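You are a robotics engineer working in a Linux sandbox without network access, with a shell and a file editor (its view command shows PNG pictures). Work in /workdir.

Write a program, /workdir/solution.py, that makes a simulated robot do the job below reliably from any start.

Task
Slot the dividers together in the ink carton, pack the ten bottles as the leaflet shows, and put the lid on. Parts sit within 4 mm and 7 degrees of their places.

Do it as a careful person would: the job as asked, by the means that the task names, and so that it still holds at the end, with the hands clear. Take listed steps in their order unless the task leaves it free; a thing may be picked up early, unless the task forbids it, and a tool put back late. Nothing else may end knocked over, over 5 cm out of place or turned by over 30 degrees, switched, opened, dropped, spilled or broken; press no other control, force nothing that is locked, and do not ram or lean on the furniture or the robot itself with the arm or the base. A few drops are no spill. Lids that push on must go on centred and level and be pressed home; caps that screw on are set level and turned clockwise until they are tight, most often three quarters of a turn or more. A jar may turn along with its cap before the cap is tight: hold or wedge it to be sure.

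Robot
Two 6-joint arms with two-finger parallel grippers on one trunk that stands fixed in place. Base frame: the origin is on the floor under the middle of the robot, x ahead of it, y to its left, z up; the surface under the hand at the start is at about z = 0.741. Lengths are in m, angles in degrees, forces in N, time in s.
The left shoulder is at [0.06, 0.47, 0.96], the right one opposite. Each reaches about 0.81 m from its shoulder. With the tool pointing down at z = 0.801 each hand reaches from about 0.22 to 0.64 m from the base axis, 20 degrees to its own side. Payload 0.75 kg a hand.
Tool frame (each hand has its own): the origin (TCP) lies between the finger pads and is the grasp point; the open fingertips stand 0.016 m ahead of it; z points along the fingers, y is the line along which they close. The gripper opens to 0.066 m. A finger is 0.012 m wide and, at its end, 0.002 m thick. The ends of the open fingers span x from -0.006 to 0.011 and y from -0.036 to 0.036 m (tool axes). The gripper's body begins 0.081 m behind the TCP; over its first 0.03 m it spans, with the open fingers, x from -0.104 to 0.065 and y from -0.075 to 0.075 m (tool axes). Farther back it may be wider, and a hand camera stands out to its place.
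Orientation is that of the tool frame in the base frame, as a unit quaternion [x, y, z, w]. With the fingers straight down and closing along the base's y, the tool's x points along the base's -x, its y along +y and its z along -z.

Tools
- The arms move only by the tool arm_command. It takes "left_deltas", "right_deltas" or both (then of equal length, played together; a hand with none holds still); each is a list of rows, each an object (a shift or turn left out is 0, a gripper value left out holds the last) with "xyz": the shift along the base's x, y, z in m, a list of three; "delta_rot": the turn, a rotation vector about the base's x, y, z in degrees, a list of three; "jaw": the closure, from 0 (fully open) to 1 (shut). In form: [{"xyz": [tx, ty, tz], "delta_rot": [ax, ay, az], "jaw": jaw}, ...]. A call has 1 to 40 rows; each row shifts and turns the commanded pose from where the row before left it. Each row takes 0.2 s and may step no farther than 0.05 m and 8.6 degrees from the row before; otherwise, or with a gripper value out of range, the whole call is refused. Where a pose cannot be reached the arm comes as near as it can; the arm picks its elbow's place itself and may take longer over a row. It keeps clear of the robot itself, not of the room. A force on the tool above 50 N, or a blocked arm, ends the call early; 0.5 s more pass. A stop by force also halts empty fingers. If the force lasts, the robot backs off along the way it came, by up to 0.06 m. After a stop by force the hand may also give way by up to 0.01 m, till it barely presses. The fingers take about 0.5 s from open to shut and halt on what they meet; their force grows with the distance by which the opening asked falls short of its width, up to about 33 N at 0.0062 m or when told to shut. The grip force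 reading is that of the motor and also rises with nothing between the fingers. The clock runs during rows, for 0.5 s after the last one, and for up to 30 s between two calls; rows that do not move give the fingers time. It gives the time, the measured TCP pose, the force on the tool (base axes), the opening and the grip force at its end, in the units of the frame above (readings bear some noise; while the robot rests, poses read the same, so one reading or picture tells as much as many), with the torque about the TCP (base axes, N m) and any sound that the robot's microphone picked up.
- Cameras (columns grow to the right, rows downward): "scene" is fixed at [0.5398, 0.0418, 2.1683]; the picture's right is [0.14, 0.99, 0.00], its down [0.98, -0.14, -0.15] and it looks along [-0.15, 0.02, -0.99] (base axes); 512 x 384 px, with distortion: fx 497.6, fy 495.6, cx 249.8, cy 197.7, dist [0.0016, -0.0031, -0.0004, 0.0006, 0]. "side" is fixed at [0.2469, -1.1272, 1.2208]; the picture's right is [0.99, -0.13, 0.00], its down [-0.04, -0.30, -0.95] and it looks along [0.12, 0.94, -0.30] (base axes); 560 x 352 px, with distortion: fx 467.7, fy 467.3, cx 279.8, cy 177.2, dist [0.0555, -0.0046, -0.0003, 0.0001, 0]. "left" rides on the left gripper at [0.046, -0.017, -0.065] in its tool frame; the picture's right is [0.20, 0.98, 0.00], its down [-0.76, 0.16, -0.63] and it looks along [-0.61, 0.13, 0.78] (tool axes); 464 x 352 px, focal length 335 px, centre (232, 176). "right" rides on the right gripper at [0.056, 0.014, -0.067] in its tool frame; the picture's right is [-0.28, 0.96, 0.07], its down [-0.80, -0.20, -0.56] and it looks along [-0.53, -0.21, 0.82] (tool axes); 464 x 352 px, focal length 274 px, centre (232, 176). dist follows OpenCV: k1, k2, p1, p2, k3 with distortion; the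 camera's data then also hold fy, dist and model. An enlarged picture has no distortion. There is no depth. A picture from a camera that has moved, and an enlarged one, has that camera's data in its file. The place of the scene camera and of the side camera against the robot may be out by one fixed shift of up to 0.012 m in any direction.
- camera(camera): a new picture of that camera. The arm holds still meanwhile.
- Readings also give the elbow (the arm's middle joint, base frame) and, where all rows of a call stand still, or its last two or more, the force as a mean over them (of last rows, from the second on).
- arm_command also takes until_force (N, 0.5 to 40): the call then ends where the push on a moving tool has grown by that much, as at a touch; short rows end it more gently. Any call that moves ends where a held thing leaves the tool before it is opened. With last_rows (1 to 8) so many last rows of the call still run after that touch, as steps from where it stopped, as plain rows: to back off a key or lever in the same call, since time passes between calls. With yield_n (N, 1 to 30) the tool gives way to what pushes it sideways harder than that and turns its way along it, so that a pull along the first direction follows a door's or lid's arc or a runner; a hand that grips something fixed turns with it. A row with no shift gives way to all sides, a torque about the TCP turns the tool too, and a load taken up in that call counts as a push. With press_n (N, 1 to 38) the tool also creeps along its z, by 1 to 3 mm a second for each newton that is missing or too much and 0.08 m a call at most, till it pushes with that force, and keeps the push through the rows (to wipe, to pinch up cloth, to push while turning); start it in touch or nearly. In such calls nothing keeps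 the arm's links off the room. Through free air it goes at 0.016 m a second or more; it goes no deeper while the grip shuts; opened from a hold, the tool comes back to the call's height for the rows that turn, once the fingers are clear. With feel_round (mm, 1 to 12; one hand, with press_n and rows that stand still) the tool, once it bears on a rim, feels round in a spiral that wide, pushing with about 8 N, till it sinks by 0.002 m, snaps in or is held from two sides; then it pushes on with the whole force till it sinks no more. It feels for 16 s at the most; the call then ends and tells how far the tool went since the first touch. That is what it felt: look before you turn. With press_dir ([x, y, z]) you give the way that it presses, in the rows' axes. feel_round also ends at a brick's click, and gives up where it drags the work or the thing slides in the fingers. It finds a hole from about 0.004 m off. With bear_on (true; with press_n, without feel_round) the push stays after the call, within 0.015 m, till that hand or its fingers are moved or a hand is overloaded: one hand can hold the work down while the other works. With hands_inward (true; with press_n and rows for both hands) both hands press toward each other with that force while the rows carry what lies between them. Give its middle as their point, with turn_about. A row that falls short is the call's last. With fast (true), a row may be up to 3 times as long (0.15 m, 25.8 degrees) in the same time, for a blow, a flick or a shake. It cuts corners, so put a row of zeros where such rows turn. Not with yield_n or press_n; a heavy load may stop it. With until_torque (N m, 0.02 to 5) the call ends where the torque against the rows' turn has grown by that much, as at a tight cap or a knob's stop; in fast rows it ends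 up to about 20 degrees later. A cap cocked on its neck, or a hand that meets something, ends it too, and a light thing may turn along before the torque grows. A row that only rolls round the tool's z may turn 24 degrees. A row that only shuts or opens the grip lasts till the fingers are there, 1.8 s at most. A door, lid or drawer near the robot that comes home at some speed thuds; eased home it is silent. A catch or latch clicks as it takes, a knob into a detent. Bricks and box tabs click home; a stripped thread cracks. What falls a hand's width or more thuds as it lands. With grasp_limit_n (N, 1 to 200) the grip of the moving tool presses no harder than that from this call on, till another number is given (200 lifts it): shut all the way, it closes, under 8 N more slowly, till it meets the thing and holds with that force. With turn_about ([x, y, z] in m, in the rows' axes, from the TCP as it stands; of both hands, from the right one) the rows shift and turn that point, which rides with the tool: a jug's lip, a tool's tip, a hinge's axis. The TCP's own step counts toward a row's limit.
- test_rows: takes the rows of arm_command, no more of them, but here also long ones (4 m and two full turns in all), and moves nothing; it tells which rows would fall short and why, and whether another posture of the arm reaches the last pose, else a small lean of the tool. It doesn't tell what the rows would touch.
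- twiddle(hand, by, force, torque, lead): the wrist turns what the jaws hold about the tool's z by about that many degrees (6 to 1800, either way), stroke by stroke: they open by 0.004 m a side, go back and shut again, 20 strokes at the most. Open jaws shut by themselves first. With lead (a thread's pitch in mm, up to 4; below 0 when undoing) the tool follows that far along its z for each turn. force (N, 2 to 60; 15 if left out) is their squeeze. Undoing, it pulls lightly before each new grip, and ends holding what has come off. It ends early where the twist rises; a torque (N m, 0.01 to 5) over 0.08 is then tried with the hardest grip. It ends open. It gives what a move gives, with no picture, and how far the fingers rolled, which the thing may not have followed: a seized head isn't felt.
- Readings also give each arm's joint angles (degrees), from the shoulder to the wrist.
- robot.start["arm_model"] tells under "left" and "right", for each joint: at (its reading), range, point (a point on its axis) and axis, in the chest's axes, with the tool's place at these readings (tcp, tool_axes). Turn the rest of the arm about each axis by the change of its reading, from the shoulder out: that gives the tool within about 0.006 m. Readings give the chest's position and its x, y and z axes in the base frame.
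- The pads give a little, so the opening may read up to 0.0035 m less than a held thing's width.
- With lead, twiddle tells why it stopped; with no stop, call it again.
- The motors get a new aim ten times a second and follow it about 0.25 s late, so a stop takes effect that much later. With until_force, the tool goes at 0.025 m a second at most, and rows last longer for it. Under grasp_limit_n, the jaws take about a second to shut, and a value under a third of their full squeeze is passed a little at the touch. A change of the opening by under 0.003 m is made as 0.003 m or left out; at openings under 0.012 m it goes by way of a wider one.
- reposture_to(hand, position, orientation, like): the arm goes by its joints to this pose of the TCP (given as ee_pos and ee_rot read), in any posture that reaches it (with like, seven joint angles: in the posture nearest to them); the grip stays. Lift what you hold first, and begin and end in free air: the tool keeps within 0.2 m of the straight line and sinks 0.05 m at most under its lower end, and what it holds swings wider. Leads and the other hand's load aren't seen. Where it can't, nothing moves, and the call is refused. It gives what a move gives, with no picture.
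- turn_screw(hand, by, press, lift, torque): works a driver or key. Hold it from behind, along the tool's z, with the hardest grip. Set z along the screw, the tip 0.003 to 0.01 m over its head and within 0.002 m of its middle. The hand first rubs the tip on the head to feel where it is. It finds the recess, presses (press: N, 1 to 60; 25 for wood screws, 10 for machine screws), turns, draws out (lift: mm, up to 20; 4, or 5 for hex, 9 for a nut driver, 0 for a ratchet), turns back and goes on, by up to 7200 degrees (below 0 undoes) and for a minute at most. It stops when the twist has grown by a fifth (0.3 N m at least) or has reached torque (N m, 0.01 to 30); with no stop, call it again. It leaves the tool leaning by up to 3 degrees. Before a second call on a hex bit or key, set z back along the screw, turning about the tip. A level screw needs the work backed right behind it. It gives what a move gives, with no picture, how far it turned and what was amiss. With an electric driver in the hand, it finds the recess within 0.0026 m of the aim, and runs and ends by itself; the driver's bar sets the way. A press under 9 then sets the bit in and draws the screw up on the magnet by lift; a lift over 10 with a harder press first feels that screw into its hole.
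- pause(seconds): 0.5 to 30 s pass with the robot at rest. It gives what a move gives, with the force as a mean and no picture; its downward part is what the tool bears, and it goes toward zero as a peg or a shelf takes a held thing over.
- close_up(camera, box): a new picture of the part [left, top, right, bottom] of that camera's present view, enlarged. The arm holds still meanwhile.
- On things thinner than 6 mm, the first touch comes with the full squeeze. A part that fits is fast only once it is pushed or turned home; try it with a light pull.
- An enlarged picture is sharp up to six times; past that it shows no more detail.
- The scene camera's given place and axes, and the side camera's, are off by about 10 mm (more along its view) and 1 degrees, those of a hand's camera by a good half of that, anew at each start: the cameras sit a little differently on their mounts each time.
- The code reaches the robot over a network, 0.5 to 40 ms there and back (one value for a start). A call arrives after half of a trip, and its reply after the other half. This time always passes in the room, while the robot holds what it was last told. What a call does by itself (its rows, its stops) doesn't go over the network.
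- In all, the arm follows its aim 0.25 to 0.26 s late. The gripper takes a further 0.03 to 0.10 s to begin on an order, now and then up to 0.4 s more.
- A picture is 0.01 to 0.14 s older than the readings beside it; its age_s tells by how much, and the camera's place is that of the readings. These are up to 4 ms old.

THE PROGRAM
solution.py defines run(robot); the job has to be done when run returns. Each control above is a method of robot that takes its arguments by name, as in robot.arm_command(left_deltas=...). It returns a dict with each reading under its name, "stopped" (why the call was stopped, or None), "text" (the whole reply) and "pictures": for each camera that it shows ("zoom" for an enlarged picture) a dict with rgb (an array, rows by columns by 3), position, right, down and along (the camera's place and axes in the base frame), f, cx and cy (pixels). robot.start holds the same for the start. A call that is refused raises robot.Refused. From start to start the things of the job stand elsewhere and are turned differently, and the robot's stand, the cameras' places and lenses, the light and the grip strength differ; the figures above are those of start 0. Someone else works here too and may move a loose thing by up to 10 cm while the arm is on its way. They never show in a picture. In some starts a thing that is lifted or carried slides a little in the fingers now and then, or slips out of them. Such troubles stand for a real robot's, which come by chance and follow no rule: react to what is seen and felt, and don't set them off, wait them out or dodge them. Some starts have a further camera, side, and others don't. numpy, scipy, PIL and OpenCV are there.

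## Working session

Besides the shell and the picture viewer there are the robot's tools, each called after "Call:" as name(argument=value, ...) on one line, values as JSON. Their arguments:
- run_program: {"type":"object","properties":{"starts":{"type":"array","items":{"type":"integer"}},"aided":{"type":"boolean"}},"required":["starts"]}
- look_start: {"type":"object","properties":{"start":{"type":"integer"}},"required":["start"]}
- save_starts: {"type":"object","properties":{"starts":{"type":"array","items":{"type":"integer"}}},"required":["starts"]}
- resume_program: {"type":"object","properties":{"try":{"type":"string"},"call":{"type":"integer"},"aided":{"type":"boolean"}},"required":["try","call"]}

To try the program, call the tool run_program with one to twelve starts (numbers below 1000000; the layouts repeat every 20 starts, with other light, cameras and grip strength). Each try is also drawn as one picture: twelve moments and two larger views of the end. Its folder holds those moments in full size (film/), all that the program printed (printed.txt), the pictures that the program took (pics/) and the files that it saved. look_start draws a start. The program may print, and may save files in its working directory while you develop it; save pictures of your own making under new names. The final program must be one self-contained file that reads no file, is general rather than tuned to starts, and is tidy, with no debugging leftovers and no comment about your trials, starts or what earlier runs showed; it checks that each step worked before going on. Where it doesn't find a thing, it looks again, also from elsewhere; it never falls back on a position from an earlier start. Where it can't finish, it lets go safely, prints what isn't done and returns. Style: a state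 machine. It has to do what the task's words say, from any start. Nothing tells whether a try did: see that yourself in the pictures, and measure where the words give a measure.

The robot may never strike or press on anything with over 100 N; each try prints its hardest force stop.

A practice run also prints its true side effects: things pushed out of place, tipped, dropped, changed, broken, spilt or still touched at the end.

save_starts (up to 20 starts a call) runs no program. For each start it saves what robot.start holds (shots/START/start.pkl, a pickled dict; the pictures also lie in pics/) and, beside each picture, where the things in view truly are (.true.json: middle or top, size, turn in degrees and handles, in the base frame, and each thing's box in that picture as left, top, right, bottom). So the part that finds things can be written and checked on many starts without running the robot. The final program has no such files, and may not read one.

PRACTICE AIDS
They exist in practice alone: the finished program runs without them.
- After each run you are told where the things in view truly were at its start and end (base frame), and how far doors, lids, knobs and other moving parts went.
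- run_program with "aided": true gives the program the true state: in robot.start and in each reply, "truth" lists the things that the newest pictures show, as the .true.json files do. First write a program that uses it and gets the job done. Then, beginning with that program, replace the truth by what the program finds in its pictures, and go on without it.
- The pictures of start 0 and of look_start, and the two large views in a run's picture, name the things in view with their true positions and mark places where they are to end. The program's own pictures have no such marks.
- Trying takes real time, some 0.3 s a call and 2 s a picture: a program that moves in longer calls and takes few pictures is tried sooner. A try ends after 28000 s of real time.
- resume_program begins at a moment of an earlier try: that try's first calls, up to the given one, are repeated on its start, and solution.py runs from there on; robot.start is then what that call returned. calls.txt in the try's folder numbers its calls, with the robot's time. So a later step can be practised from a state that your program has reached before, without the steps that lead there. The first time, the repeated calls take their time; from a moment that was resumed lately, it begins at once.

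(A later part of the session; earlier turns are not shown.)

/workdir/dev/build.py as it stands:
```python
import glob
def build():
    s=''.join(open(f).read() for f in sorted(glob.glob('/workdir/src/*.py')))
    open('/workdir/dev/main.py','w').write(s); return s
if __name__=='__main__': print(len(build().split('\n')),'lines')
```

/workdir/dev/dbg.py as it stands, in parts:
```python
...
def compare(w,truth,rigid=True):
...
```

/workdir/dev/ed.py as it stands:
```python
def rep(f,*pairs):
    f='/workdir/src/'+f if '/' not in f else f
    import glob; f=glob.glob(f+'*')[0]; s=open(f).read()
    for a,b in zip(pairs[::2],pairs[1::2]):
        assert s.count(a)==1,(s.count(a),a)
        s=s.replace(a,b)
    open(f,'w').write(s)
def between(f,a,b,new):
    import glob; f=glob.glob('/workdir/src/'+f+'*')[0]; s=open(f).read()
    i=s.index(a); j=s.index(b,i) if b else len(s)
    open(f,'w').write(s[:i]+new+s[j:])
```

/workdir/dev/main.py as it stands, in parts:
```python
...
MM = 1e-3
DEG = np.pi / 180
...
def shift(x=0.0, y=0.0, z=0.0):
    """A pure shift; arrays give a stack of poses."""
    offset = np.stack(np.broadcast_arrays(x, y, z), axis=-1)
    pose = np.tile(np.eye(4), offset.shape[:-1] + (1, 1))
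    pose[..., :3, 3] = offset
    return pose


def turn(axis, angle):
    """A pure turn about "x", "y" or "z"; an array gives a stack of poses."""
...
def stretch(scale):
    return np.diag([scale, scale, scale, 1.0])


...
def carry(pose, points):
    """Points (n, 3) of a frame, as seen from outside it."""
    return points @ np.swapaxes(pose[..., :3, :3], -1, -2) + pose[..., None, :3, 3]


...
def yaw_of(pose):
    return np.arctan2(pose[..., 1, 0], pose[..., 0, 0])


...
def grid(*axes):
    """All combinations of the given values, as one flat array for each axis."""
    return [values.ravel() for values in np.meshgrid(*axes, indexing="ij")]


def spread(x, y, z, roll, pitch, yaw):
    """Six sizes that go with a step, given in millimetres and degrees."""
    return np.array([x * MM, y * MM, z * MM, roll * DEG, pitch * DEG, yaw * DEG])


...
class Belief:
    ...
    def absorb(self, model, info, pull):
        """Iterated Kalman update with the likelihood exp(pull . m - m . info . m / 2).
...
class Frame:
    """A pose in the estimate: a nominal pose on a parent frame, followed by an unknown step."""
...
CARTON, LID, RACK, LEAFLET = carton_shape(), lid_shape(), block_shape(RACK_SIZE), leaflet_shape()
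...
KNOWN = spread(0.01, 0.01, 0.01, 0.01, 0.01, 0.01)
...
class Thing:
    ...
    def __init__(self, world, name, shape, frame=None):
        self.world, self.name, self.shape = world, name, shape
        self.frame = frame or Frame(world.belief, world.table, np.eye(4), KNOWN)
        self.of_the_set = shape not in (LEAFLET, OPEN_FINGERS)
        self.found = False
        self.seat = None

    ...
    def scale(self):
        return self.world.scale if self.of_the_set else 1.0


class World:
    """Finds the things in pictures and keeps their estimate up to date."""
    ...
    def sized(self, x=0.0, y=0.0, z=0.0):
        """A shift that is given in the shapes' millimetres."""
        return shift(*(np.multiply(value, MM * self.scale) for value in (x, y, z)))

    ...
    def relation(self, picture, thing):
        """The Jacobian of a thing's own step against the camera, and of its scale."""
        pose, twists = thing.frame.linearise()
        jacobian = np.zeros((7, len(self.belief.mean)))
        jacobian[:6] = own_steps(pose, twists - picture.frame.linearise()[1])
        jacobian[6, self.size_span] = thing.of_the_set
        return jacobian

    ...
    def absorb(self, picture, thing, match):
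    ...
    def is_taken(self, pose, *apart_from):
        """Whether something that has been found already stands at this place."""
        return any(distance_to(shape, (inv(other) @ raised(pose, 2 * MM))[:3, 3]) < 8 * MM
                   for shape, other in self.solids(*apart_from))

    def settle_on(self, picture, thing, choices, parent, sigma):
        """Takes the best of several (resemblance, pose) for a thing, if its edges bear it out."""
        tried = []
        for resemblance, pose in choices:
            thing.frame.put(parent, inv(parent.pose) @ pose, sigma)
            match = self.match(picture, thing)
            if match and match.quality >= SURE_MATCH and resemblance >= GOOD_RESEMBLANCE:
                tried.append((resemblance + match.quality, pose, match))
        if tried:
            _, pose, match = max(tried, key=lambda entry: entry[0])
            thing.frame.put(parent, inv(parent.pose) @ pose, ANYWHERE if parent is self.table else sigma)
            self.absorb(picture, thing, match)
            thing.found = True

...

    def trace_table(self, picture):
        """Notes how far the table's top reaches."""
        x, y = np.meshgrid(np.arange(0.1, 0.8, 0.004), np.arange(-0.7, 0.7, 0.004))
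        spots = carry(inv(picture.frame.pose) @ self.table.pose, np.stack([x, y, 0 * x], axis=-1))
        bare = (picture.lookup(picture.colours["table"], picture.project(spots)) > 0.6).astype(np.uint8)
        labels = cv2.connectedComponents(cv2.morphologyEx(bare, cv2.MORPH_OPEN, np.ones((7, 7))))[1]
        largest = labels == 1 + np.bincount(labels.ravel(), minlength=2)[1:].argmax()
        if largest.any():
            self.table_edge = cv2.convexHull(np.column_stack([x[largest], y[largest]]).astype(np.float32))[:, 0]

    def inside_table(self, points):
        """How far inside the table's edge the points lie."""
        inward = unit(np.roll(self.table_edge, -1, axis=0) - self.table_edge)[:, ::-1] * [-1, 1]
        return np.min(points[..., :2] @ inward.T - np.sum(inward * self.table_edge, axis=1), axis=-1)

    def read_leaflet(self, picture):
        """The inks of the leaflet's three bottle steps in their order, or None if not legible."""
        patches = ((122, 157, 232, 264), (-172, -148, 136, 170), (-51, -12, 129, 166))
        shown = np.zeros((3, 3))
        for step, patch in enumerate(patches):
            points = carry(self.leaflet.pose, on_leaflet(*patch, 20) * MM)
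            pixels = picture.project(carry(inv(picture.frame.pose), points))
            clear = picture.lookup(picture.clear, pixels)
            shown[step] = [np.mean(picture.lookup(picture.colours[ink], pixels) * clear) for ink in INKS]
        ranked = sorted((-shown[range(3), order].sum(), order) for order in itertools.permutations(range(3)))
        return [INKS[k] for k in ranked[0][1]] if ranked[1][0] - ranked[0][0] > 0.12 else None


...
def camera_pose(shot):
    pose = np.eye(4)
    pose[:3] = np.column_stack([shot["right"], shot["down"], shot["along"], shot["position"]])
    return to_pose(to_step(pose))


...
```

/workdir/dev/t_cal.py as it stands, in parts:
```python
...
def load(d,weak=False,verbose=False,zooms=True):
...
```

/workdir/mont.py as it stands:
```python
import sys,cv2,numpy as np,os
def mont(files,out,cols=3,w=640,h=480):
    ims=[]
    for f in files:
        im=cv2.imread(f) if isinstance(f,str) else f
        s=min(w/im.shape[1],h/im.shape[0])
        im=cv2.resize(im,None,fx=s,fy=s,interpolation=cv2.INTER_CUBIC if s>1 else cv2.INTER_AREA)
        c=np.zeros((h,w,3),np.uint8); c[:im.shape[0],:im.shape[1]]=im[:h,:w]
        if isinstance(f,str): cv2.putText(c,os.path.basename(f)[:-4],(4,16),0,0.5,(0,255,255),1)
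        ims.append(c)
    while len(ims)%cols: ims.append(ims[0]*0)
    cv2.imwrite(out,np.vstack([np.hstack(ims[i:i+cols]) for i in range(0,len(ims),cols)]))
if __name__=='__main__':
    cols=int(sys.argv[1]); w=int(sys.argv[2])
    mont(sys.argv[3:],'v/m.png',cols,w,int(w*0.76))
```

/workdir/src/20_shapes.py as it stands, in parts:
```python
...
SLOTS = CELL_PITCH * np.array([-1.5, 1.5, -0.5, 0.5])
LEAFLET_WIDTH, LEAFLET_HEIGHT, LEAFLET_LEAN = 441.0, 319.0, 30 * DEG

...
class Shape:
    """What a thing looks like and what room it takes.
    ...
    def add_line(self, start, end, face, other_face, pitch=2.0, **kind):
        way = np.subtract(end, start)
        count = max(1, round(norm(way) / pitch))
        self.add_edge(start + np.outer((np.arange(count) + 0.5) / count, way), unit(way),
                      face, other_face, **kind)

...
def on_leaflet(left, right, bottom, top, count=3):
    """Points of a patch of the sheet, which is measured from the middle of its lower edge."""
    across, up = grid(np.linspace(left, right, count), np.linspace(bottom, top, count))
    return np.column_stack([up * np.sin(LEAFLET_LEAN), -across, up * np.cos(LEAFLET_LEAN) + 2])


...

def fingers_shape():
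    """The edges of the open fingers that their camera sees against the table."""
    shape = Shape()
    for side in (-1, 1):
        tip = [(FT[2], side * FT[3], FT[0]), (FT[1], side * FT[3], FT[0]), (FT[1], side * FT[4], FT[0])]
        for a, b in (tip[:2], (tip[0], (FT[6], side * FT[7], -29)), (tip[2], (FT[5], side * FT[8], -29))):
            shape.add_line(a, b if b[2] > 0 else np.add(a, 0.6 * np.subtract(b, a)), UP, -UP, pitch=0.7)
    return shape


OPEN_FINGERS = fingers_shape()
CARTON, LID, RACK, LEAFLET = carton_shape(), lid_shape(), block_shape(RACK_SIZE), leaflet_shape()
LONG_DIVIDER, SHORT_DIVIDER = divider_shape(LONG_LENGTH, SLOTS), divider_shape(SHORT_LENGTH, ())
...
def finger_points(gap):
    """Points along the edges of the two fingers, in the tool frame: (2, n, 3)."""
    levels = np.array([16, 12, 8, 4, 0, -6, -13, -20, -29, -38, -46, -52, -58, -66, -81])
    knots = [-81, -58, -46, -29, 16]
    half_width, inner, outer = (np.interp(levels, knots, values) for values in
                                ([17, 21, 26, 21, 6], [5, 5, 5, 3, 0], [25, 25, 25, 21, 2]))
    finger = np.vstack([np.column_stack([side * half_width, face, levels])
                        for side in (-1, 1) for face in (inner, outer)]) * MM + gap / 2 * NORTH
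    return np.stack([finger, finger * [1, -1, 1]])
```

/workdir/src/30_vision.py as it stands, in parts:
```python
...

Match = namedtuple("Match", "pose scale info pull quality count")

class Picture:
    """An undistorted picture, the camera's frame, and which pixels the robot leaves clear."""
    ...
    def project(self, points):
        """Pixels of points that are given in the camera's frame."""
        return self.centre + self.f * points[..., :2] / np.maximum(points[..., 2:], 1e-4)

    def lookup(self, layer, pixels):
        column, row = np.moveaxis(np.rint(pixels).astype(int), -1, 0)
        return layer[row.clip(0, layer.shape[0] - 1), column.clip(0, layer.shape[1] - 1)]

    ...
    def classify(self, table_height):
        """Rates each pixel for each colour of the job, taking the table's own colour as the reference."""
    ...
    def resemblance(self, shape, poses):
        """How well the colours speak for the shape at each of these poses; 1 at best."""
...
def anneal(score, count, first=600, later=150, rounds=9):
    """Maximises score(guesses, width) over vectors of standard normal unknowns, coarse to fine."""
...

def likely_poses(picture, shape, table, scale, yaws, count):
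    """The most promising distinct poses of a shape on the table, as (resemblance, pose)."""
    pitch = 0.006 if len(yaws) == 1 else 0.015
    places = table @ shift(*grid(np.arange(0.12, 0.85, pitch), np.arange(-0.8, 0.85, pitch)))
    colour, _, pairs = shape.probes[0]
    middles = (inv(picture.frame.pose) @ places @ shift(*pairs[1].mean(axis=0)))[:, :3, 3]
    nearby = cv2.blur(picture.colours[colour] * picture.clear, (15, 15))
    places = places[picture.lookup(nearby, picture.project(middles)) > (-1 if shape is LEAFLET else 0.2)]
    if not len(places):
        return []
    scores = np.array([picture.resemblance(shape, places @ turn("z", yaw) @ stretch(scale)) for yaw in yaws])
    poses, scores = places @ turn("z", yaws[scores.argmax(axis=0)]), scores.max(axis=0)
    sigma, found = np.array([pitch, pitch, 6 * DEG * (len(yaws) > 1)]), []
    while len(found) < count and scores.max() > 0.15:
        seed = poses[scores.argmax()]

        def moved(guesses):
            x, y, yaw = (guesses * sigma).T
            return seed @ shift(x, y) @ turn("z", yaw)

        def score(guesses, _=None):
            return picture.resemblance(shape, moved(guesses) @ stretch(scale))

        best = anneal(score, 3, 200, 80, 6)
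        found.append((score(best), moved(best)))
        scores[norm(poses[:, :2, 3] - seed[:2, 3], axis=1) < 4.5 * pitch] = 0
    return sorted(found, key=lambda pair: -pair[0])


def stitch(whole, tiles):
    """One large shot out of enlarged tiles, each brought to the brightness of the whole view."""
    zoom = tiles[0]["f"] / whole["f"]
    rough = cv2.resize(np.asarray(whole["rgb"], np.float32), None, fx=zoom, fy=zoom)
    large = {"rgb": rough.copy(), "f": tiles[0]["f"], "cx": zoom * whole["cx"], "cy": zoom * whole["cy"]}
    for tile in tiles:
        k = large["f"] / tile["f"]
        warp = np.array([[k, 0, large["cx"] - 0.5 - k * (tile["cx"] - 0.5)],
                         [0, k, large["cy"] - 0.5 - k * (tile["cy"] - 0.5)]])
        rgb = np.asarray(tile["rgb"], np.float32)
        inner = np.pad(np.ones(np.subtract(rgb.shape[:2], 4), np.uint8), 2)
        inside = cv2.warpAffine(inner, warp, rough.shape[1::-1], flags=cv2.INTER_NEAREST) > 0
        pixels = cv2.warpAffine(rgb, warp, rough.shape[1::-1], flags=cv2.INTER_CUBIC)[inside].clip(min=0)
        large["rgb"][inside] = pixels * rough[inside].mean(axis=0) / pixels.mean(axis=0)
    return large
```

```bash
cd /workdir && export OMP_NUM_THREADS=1 OPENBLAS_NUM_THREADS=1 && cat > dev/surveys.py <<'E'
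import sys,pickle,glob,time,os; sys.path[:0]=['/workdir/dev','/workdir']
import build; build.build()
from dbg import *
from mont import mont
np.set_printoptions(precision=2,suppress=True,linewidth=170)
def surveys():
    for d in sorted(glob.glob('/workdir/runs/010_*')):
        s=pickle.load(open(d+'/survey.pkl','rb')); yield d.split('start')[1],stitch(s['full'],s['tiles']),camera_pose(s['full']),s['truth']
    for d in ('126','47'):
        s=pickle.load(open(f'/workdir/runs/012_start{d}/cal.pkl','rb')); yield d,s['big'],camera_pose(s['whole']),s['truth']
E
cat > dev/t3.py <<'E'
from surveys import *
ims=[]
for n,big,C,truth in surveys():
    w=World(); w.table.nominal=shift(z=truth[0]['foot_top_z'][0] if 'div' not in truth[0]['name'] else truth[0]['foot_top_z'][0]-.008); p=Picture(big,Frame(w.belief,None,C,KNOWN)); p.classify(.741)
    r,P=max([likely_poses(p,LEAFLET,w.table.pose,s,np.arange(-48,49,8)*DEG,3)[0] for s in (0.85,1,1.1)],key=lambda x:x[0])
    def mv(g): return P@shift(g[...,0]*.02,g[...,1]*.03)@turn('z',g[...,2]*.08)@turn('y',g[...,3]*.08)*np.where(np.arange(4)<3,(1+.08*g[...,4])[...,None,None],1)
    g=max([anneal(lambda g,_:p.resemblance(LEAFLET,mv(g)),5,3000,400,12) for _ in range(2)],key=lambda g:p.resemblance(LEAFLET,mv(g)))
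    print(n,round(r,2),round(p.resemblance(LEAFLET,mv(g)),2),mv(g)[:2,3],round(yaw_of(mv(g))/DEG),'lean',round(30+g[3]*.08/DEG,1),'scale',round(1+.08*g[4],3),[u['size'][0] for u in truth if 'carton' in u['name']])
    a,b=np.meshgrid(np.arange(-240,240),np.arange(340,-20,-1)); Q=np.stack([b*.5,-a,b*.866+2],-1)*MM
    ims.append(cv2.remap(p.rgb.clip(0,255).astype('u1'),p.project(carry(inv(C)@mv(g),Q)).astype('f4'),None,1)[...,::-1])
mont(ims,'/workdir/v/m.png',5,400,300)
E
python3 dev/t3.py
```

```text
100 0.88 0.89 [ 0.63 -0.03] 15 lean 31.5 scale 1.005 [0.221]
101 0.72 0.97 [0.74 0.06] 10 lean 31.7 scale 0.93 [0.212]
102 0.89 0.93 [0.64 0.11] -5 lean 26.2 scale 0.981 [0.224]
103 0.84 0.87 [ 0.61 -0.12] -12 lean 28.1 scale 0.994 [0.217]
105 0.78 0.91 [0.75 0.1 ] 9 lean 30.3 scale 0.958 [0.22]
108 0.85 0.95 [0.7 0. ] 1 lean 28.4 scale 0.968 [0.222]
109 0.71 0.88 [ 0.68 -0.01] -8 lean 32.1 scale 0.919 [0.213]
111 0.8 0.97 [ 0.61 -0.04] -1 lean 28.8 scale 0.908 [0.209]
114 0.8 0.89 [0.64 0.01] 1 lean 28.8 scale 0.875 [0.212]
116 0.71 0.95 [0.64 0.09] 15 lean 30.1 scale 0.93 [0.21]
117 0.89 0.95 [0.72 0.02] -13 lean 24.7 scale 1.041 [0.209]
119 0.83 0.91 [0.8  0.05] -8 lean 27.6 scale 1.044 [0.214]
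126 0.77 0.8 [ 0.7  -0.01] -5 lean 28.6 scale 1.039 [0.208]
47 0.93 0.95 [0.66 0.03] 1 lean 30.0 scale 1.038 [0.218]
```

View /workdir/v/m.png

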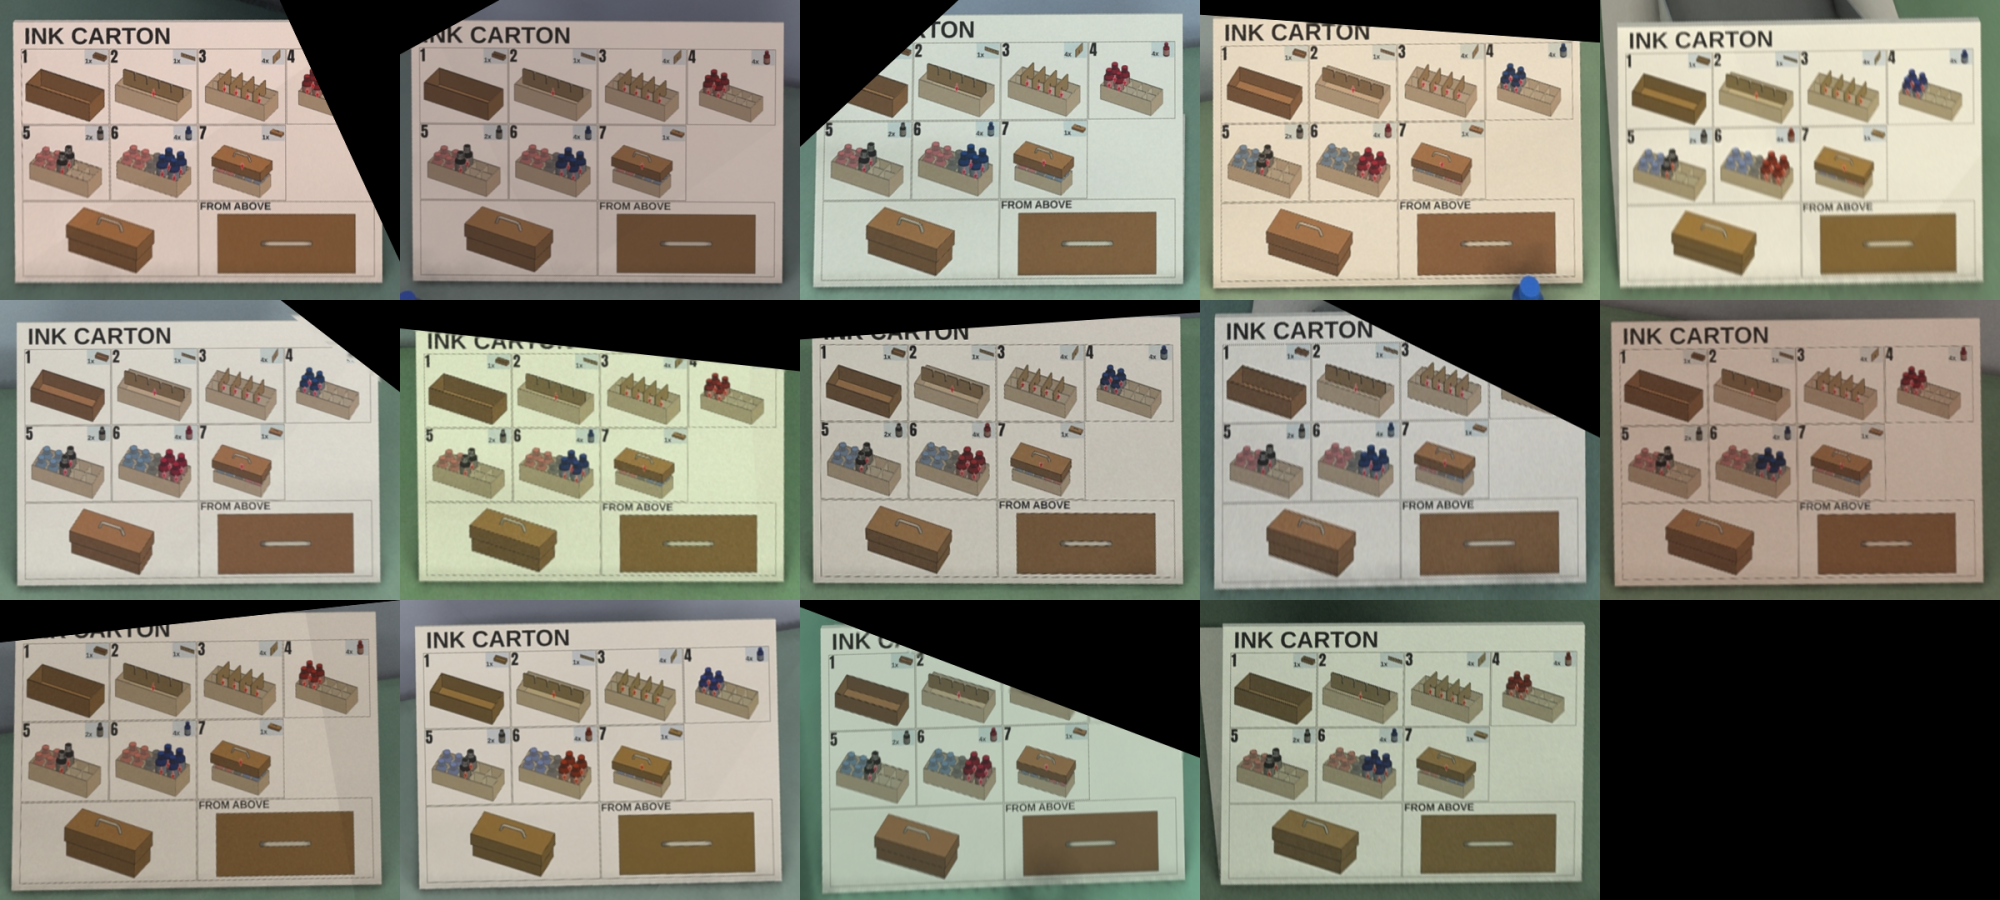

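```bash
cd /workdir/dev && export OMP_NUM_THREADS=1 OPENBLAS_NUM_THREADS=1 && python3 - <<'E'
from ed import *
between('30','def likely_poses','def stitch','''def likely_poses(picture, shape, table, scale, yaws, count, scale_doubt=0.0):
    """The most promising distinct Guesses at where on the table a shape stands, best first."""
    pitch = 0.006 if len(yaws) == 1 else 0.015
    places = table @ shift(*grid(np.arange(0.12, 0.92, pitch), np.arange(-0.8, 0.85, pitch)))
    colour, _, pairs = shape.probes[0]
    tops = picture.project(carry(inv(picture.frame.pose) @ places, pairs[1, ::3]))
    places = places[np.mean(picture.lookup(picture.colours[colour], tops) > 0.5, axis=1) > 0.1]
    if not len(places):
        return []
    scores = np.array([picture.resemblance(shape, places @ turn("z", yaw) @ stretch(scale)) for yaw in yaws])
    poses, scores = places @ turn("z", yaws[scores.argmax(axis=0)]), scores.max(axis=0)
    sigma, found = np.array([pitch, pitch, 6 * DEG * (len(yaws) > 1), scale_doubt]), []
    while len(found) < count and scores.max() > 0.1:
        seed = poses[scores.argmax()]

        def guess(unknowns):
            x, y, yaw, growth = (unknowns * sigma).T
            pose = seed @ shift(x, y) @ turn("z", yaw)
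            return Guess(picture.resemblance(shape, pose @ stretch(scale + growth)), pose, scale + growth)

        found.append(guess(anneal(lambda unknowns, _: guess(unknowns).resemblance, 4, 300, 100, 7)))
        scores[norm(poses[:, :2, 3] - seed[:2, 3], axis=1) < 4.5 * pitch] = 0
    return sorted(found, key=lambda entry: -entry.resemblance)


''')
rep('30','Match = namedtuple("Match", "pose scale info pull quality count")','''Guess = namedtuple("Guess", "resemblance pose scale")
Match = namedtuple("Match", "pose scale info pull quality count")''')
rep('10','    return np.diag([scale, scale, scale, 1.0])','    return np.eye(4) * np.where(np.arange(4) < 3, np.asarray(scale)[..., None, None], 1)')
between('20','FT = [','CARTON, LID, RACK, LEAFLET =','''def fingers_shape():
    """The edges of the fully open fingers that their own camera sees, in the tool frame."""
    shape = Shape()
    for side in (-1, 1):
        for line in (((-2.1, 33.33, 17.05), (8.0, 33.33, 17.05)), ((-2.1, 33.33, 17.05), (-11.69, 35.92, -10.58)),
                     ((8.0, 35.11, 17.05), (13.56, 47.16, -10.58))):
            shape.add_line(*np.multiply(line, (1, side, 1)), UP, -UP, pitch=0.7)
    return shape


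OPEN_FINGERS = fingers_shape()
''')
between('20','    levels = np.array([16,','    return np.stack([finger','''    levels = np.array([17, 13, 9, 4, 0, -6, -13, -20, -29, -38, -46, -52, -58, -66, -81])
    back, front, inner, outer = (np.interp(levels, [-81, -58, -46, -29, 17], values) for values in (
        [-17, -21, -25, -18.5, -2.5], [17, 20, 22, 17.5, 8], [5, 5, 5, 4, 0], [25, 25, 25, 22, 2]))
    finger = np.vstack([np.column_stack([x, y, levels]) for x in (back, front) for y in (inner, outer)])
    finger = finger * MM + gap / 2 * NORTH
''')
rep('20','319.0, 30 * DEG','319.0, 29 * DEG')
rep('40','''        self.of_the_set = shape not in (LEAFLET, OPEN_FINGERS)
''','''        self.own_scale = 1.0 if shape in (LEAFLET, OPEN_FINGERS) else None
''','self.world.scale if self.of_the_set else 1.0','self.own_scale or self.world.scale','= thing.of_the_set','= thing.own_scale is None')
between('40','    def settle_on','    def trace_table','''    def try_out(self, picture, thing, pose, parent, sigma):
        """The Match of a thing that is supposed to be near this pose, if its edges bear that out."""
        thing.frame.put(parent, inv(parent.pose) @ pose, sigma)
        match = self.match(picture, thing)
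        return match if match and match.quality >= SURE_MATCH else None

    def stand(self, picture, thing, match):
        """Enters a thing that has been found on the table."""
        thing.frame.put(self.table, shift(*match.pose[:2, 3]) @ turn("z", yaw_of(match.pose)), ANYWHERE)
        self.absorb(picture, thing, match)
        thing.found = True

    def search(self, picture):
        """Looks through a picture for all things that have not been found."""
        picture.classify(self.table.pose[2, 3])
        if self.table_edge is None:
            self.trace_table(picture)
        if not self.leaflet.found:
            self.search_leaflet(picture)
        for thing in (self.carton, self.lid, self.rack):
            if not thing.found:
                self.search_block(picture, thing)
        self.search_bottles(picture)
        for divider in self.dividers:
            if self.rack.found and not divider.found:
                self.search_rack(picture, divider)

    def search_leaflet(self, picture):
        guesses = likely_poses(picture, LEAFLET, self.table.pose, 0.96, np.arange(-40, 41, 8) * DEG, 3, 0.07)
        if guesses and guesses[0].resemblance > 0.55:
            resemblance, pose, self.leaflet.own_scale = guesses[0]
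            info = np.diag([1e5, 1e5, 0, 0, 0, 1e4, 0])
            self.stand(picture, self.leaflet, Match(pose, self.leaflet.scale, info, np.zeros(7), resemblance, 0))

    def search_block(self, picture, thing):
        yaws, riders, tried = yaw_of(thing.pose) + np.arange(-85, 90, 10) * DEG, self.riders(thing.frame), []
        for guess in likely_poses(picture, thing.shape, self.table.pose, self.scale, yaws, 12):
            if guess.resemblance >= GOOD_RESEMBLANCE and not self.is_taken(guess.pose, *riders):
                match = self.try_out(picture, thing, guess.pose, self.table, SPOTTED)
                if match:
                    tried.append((guess.resemblance + 2 * match.quality, match))
        if tried:
            self.stand(picture, thing, max(tried, key=lambda entry: entry[0])[1])
        else:
            thing.frame.put(self.table, shift(-1) @ turn("z", yaws.mean()), KNOWN)

    def search_bottles(self, picture):
        missing, tried = [bottle for bottle in self.bottles if not bottle.found], []
        for ink in INKS if missing else ():
            missing[0].shape = BOTTLES[ink]
            for guess in likely_poses(picture, BOTTLES[ink], self.table.pose, self.scale, np.zeros(1), 14):
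                if guess.resemblance >= GOOD_RESEMBLANCE and self.inside_table(guess.pose[:2, 3]) > -0.1:
                    match = self.try_out(picture, missing[0], guess.pose, self.table, SPOTTED)
                    if match:
                        tried.append((guess.resemblance + 2 * match.quality, ink, picture.frame.pose, match))
        for _, ink, camera, match in sorted(tried, key=lambda entry: -entry[0]):
            match = match._replace(pose=picture.frame.pose @ inv(camera) @ match.pose)
            if missing and not self.is_taken(match.pose):
                bottle = missing.pop()
                bottle.name, bottle.shape = f"{ink} bottle", BOTTLES[ink]
                self.stand(picture, bottle, match)

    def search_rack(self, picture, divider):
        slots = self.rack.pose @ self.sized(0, RACK_PITCH * np.arange(-2, 3), RACK_FLOOR)
        tried = [(self.try_out(picture, divider, slot, self.rack.frame, IN_RACK), slot) for slot in slots
                 if all(abs((inv(slot) @ other.pose)[1, 3]) > 0.01 for other in self.riders(self.rack.frame))]
        tried = [entry for entry in tried if entry[0]]
        if tried:
            match, slot = max(tried, key=lambda entry: entry[0].quality)
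            divider.frame.put(self.rack.frame, inv(self.rack.pose) @ slot, IN_RACK)
            self.absorb(picture, divider, match)
            divider.found = True

''')
between('40','        patches = ((122',None,'''        def sample(*patch):
            points = carry(inv(picture.frame.pose) @ self.leaflet.pose,
                           on_leaflet(*patch, 20) * MM * self.leaflet.scale)
            pixels = picture.project(points)
            return np.log(picture.lookup(picture.rgb, pixels) + 6), picture.lookup(picture.clear, pixels) > 0

        paper, clear = sample(-210, 210, 10, 280)
        if clear.sum() < 40:
            return None
        paper, shown = np.percentile(paper[clear], 70, axis=0), []
        for patch in ((122, 157, 232, 264), (-172, -148, 136, 170), (-51, -12, 129, 166)):
            tone, clear = sample(*patch)
            red, green, blue = (tone - paper).T
            inks = (red - green > 0.5, blue - red > 0.4, (green < -0.9) & (np.abs(red - blue) < 0.25))
            shown.append(np.mean(np.array(inks) & clear, axis=1))
        ranked = sorted((-np.array(shown)[range(3), order].sum(), order)
                        for order in itertools.permutations(range(3)))
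        return [INKS[k] for k in ranked[0][1]] if ranked[1][0] - ranked[0][0] > 0.15 else None
''')
E
cat > t_detect.py <<'E'
from surveys import *
to=World.try_out; log=[]
def t2(s,p,t,pose,*a):
    m=to(s,p,t,pose,*a); r=p.resemblance(t.shape,pose@stretch(s.scale)) if t.shape.probes else 0
    q=m or s.match(p,t); log.append((t.shape,r,q.quality if q else 0,inv(p.frame.pose)@(q.pose if q else pose))); return m
World.try_out=t2
for n,big,C,truth in surveys():
    w=World(); log.clear()
    t=time.time(); p=Picture(big,Frame(w.belief,None,C,spread(12,12,20,1,1,1))); w.search(p)
    N,E=compare(w,truth); good={}; bad=[]
    for sh,r,q,P in log:
        c=[t for t in w.things if t.found and t.shape is sh and norm((inv(p.frame.pose)@t.pose)[:3,3]/(inv(p.frame.pose)@t.pose)[2,3]-P[:3,3]/P[2,3])<.008]
        if c: good[c[0]]=max(good.get(c[0],(0,0)),(round(float(q),2),round(float(r),2)))
        else: bad.append((round(float(q),2),round(float(r),2),[k for k,v in {**BOTTLES,**vars(main)}.items() if v is sh][0]))
    print(n,'%.1fs'%(time.time()-t),[t.name for t in w.things if not t.found],'err',norm(E,axis=1).max().round(1),w.read_leaflet(p),'minq',min((v,t.name) for t,v in good.items()),'minr',min((v[1],t.name) for t,v in good.items() if v[1]),'false',max(bad))
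E
python3 t_detect.py
```

```text
100 5.4s [] err 1.7 ['red', 'black', 'blue'] minq ((0.7, 0.96), 'rack') minr (0.82, 'black bottle') false (0.5, 0.59, 'CARTON')
101 5.0s [] err 0.8 ['red', 'black', 'blue'] minq ((0.67, 0.85), 'rack') minr (0.85, 'rack') false (0.48, 0.65, 'CARTON')
102 4.8s [] err 3.6 ['red', 'black', 'blue'] minq ((0.62, 0.99), 'rack') minr (0.93, 'carton') false (0.35, 0.6, 'black')
103 5.1s [] err 3.8 ['blue', 'black', 'red'] minq ((0.63, 0.98), 'rack') minr (0.9, 'black bottle') false (0.65, 0.59, 'CARTON')
105 4.1s ['rack', 'long divider', 'short divider', 'short divider', 'short divider', 'short divider'] err 3.2 ['blue', 'black', 'red'] minq ((0.81, 0.83), 'black bottle') minr (0.83, 'black bottle') false (0.48, 0.39, 'CARTON')
108 4.9s [] err 3.3 ['blue', 'black', 'red'] minq ((0.65, 1.0), 'rack') minr (1.0, 'black bottle') false (0.54, 0.58, 'CARTON')
109 4.5s [] err 1.9 ['red', 'black', 'blue'] minq ((0.69, 1.0), 'rack') minr (0.92, 'black bottle') false (0.86, 0.55, 'black')
111 4.8s [] err 1.0 ['blue', 'black', 'red'] minq ((0.68, 0.99), 'rack') minr (0.88, 'carton') false (0.41, 0.46, 'RACK')
114 4.6s ['bottle', 'leaflet'] err 3.0 None minq ((0.79, 0.0), 'short divider') minr (0.69, 'black bottle') false (0.57, 0.39, 'RACK')
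116 5.4s [] err 1.1 ['red', 'black', 'blue'] minq ((0.66, 0.95), 'rack') minr (0.79, 'black bottle') false (0.43, 0.58, 'CARTON')
117 5.1s [] err 12.6 ['red', 'black', 'blue'] minq ((0.67, 0.97), 'rack') minr (0.97, 'rack') false (0.41, 0.62, 'CARTON')
119 4.5s [] err 1.8 ['blue', 'black', 'red'] minq ((0.59, 0.84), 'rack') minr (0.84, 'rack') false (0.37, 0.82, 'CARTON')
126 4.9s [] err 1.0 ['blue', 'black', 'red'] minq ((0.68, 0.0), 'long divider') minr (0.69, 'blue bottle') false (0.67, 0.88, 'CARTON')
47 4.9s ['bottle'] err 5.0 ['red', 'black', 'blue'] minq ((0.69, 0.84), 'rack') minr (0.7, 'blue bottle') false (0.64, 0.58, 'CARTON')
```

```bash
cd /workdir/dev && export OMP_NUM_THREADS=1 OPENBLAS_NUM_THREADS=1 && cat > t3.py <<'E'
from surveys import *
ims=[]
for n,big,C,truth in surveys():
    if n not in ('114','117','47','126'): continue
    w=World(); p=Picture(big,Frame(w.belief,None,C,spread(12,12,20,1,1,1))); w.search(p)
    if n=='117': print(list(zip(*compare(w,truth))),w.scale*220)
    if n=='114': print([(g.resemblance,g.pose[:2,3],g.scale) for g in likely_poses(p, LEAFLET, w.table.pose, 0.96, np.arange(-40, 41, 8) * DEG, 3, 0.07)])
    xy={'114':(.38,-.28),'47':(.47,.05),'126':(.57,-.14),'117':(.3,.4)}[n]
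    u=p.project((inv(C)@shift(*xy,.79))[:3,3]).astype(int); sl=np.s_[u[1]-90:u[1]+90,u[0]-90:u[0]+90]
    c=p.colours
    ims+=[p.rgb[sl].clip(0,255).astype('u1')[...,::-1],(np.dstack([c['blue'],c['black'],c['red']])[sl]*255).astype('u1'),(np.dstack([c['white'],c['table'],c['brown']])[sl]*255).astype('u1')]
mont(ims,'/workdir/v/m.png',6,300,300)
E
python3 t3.py
```

```text
[(np.float32(0.8751177), array([0.63, 0.  ]), np.float64(0.8752710346361571)), (np.float32(0.30343413), array([0.63, 0.11]), np.float64(0.9372500937453584)), (np.float32(0.30302933), array([0.56, 0.08]), np.float64(1.0281964559789825))]
[('carton', array([3.88, 4.48, 0.22])), ('long divider', array([ 0.48, 11.38, -0.13])), ('short divider', array([-0.97, 12.  , -0.12])), ('short divider', array([-2.61, 12.27, -0.1 ])), ('short divider', array([-0.16, 11.75, -0.12])), ('short divider', array([-1.71, 12.25, -0.11])), ('black bottle', array([ 1.85, -5.82, -0.02])), ('blue bottle', array([ -0.31, -12.22,   0.17])), ('black bottle', array([-2.77, -6.12,  0.1 ])), ('red bottle', array([  1.11, -11.4 ,   0.12])), ('red bottle', array([ 5.85, -8.05, -0.06])), ('red bottle', array([ -3.45, -11.03,   0.21])), ('blue bottle', array([ 0.59, -0.88, -0.1 ])), ('red bottle', array([ 2.55, -3.75, -0.08])), ('blue bottle', array([-3.04, -3.25,  0.05])), ('blue bottle', array([-1.29, -1.61, -0.03]))] 214.02932006607796
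```

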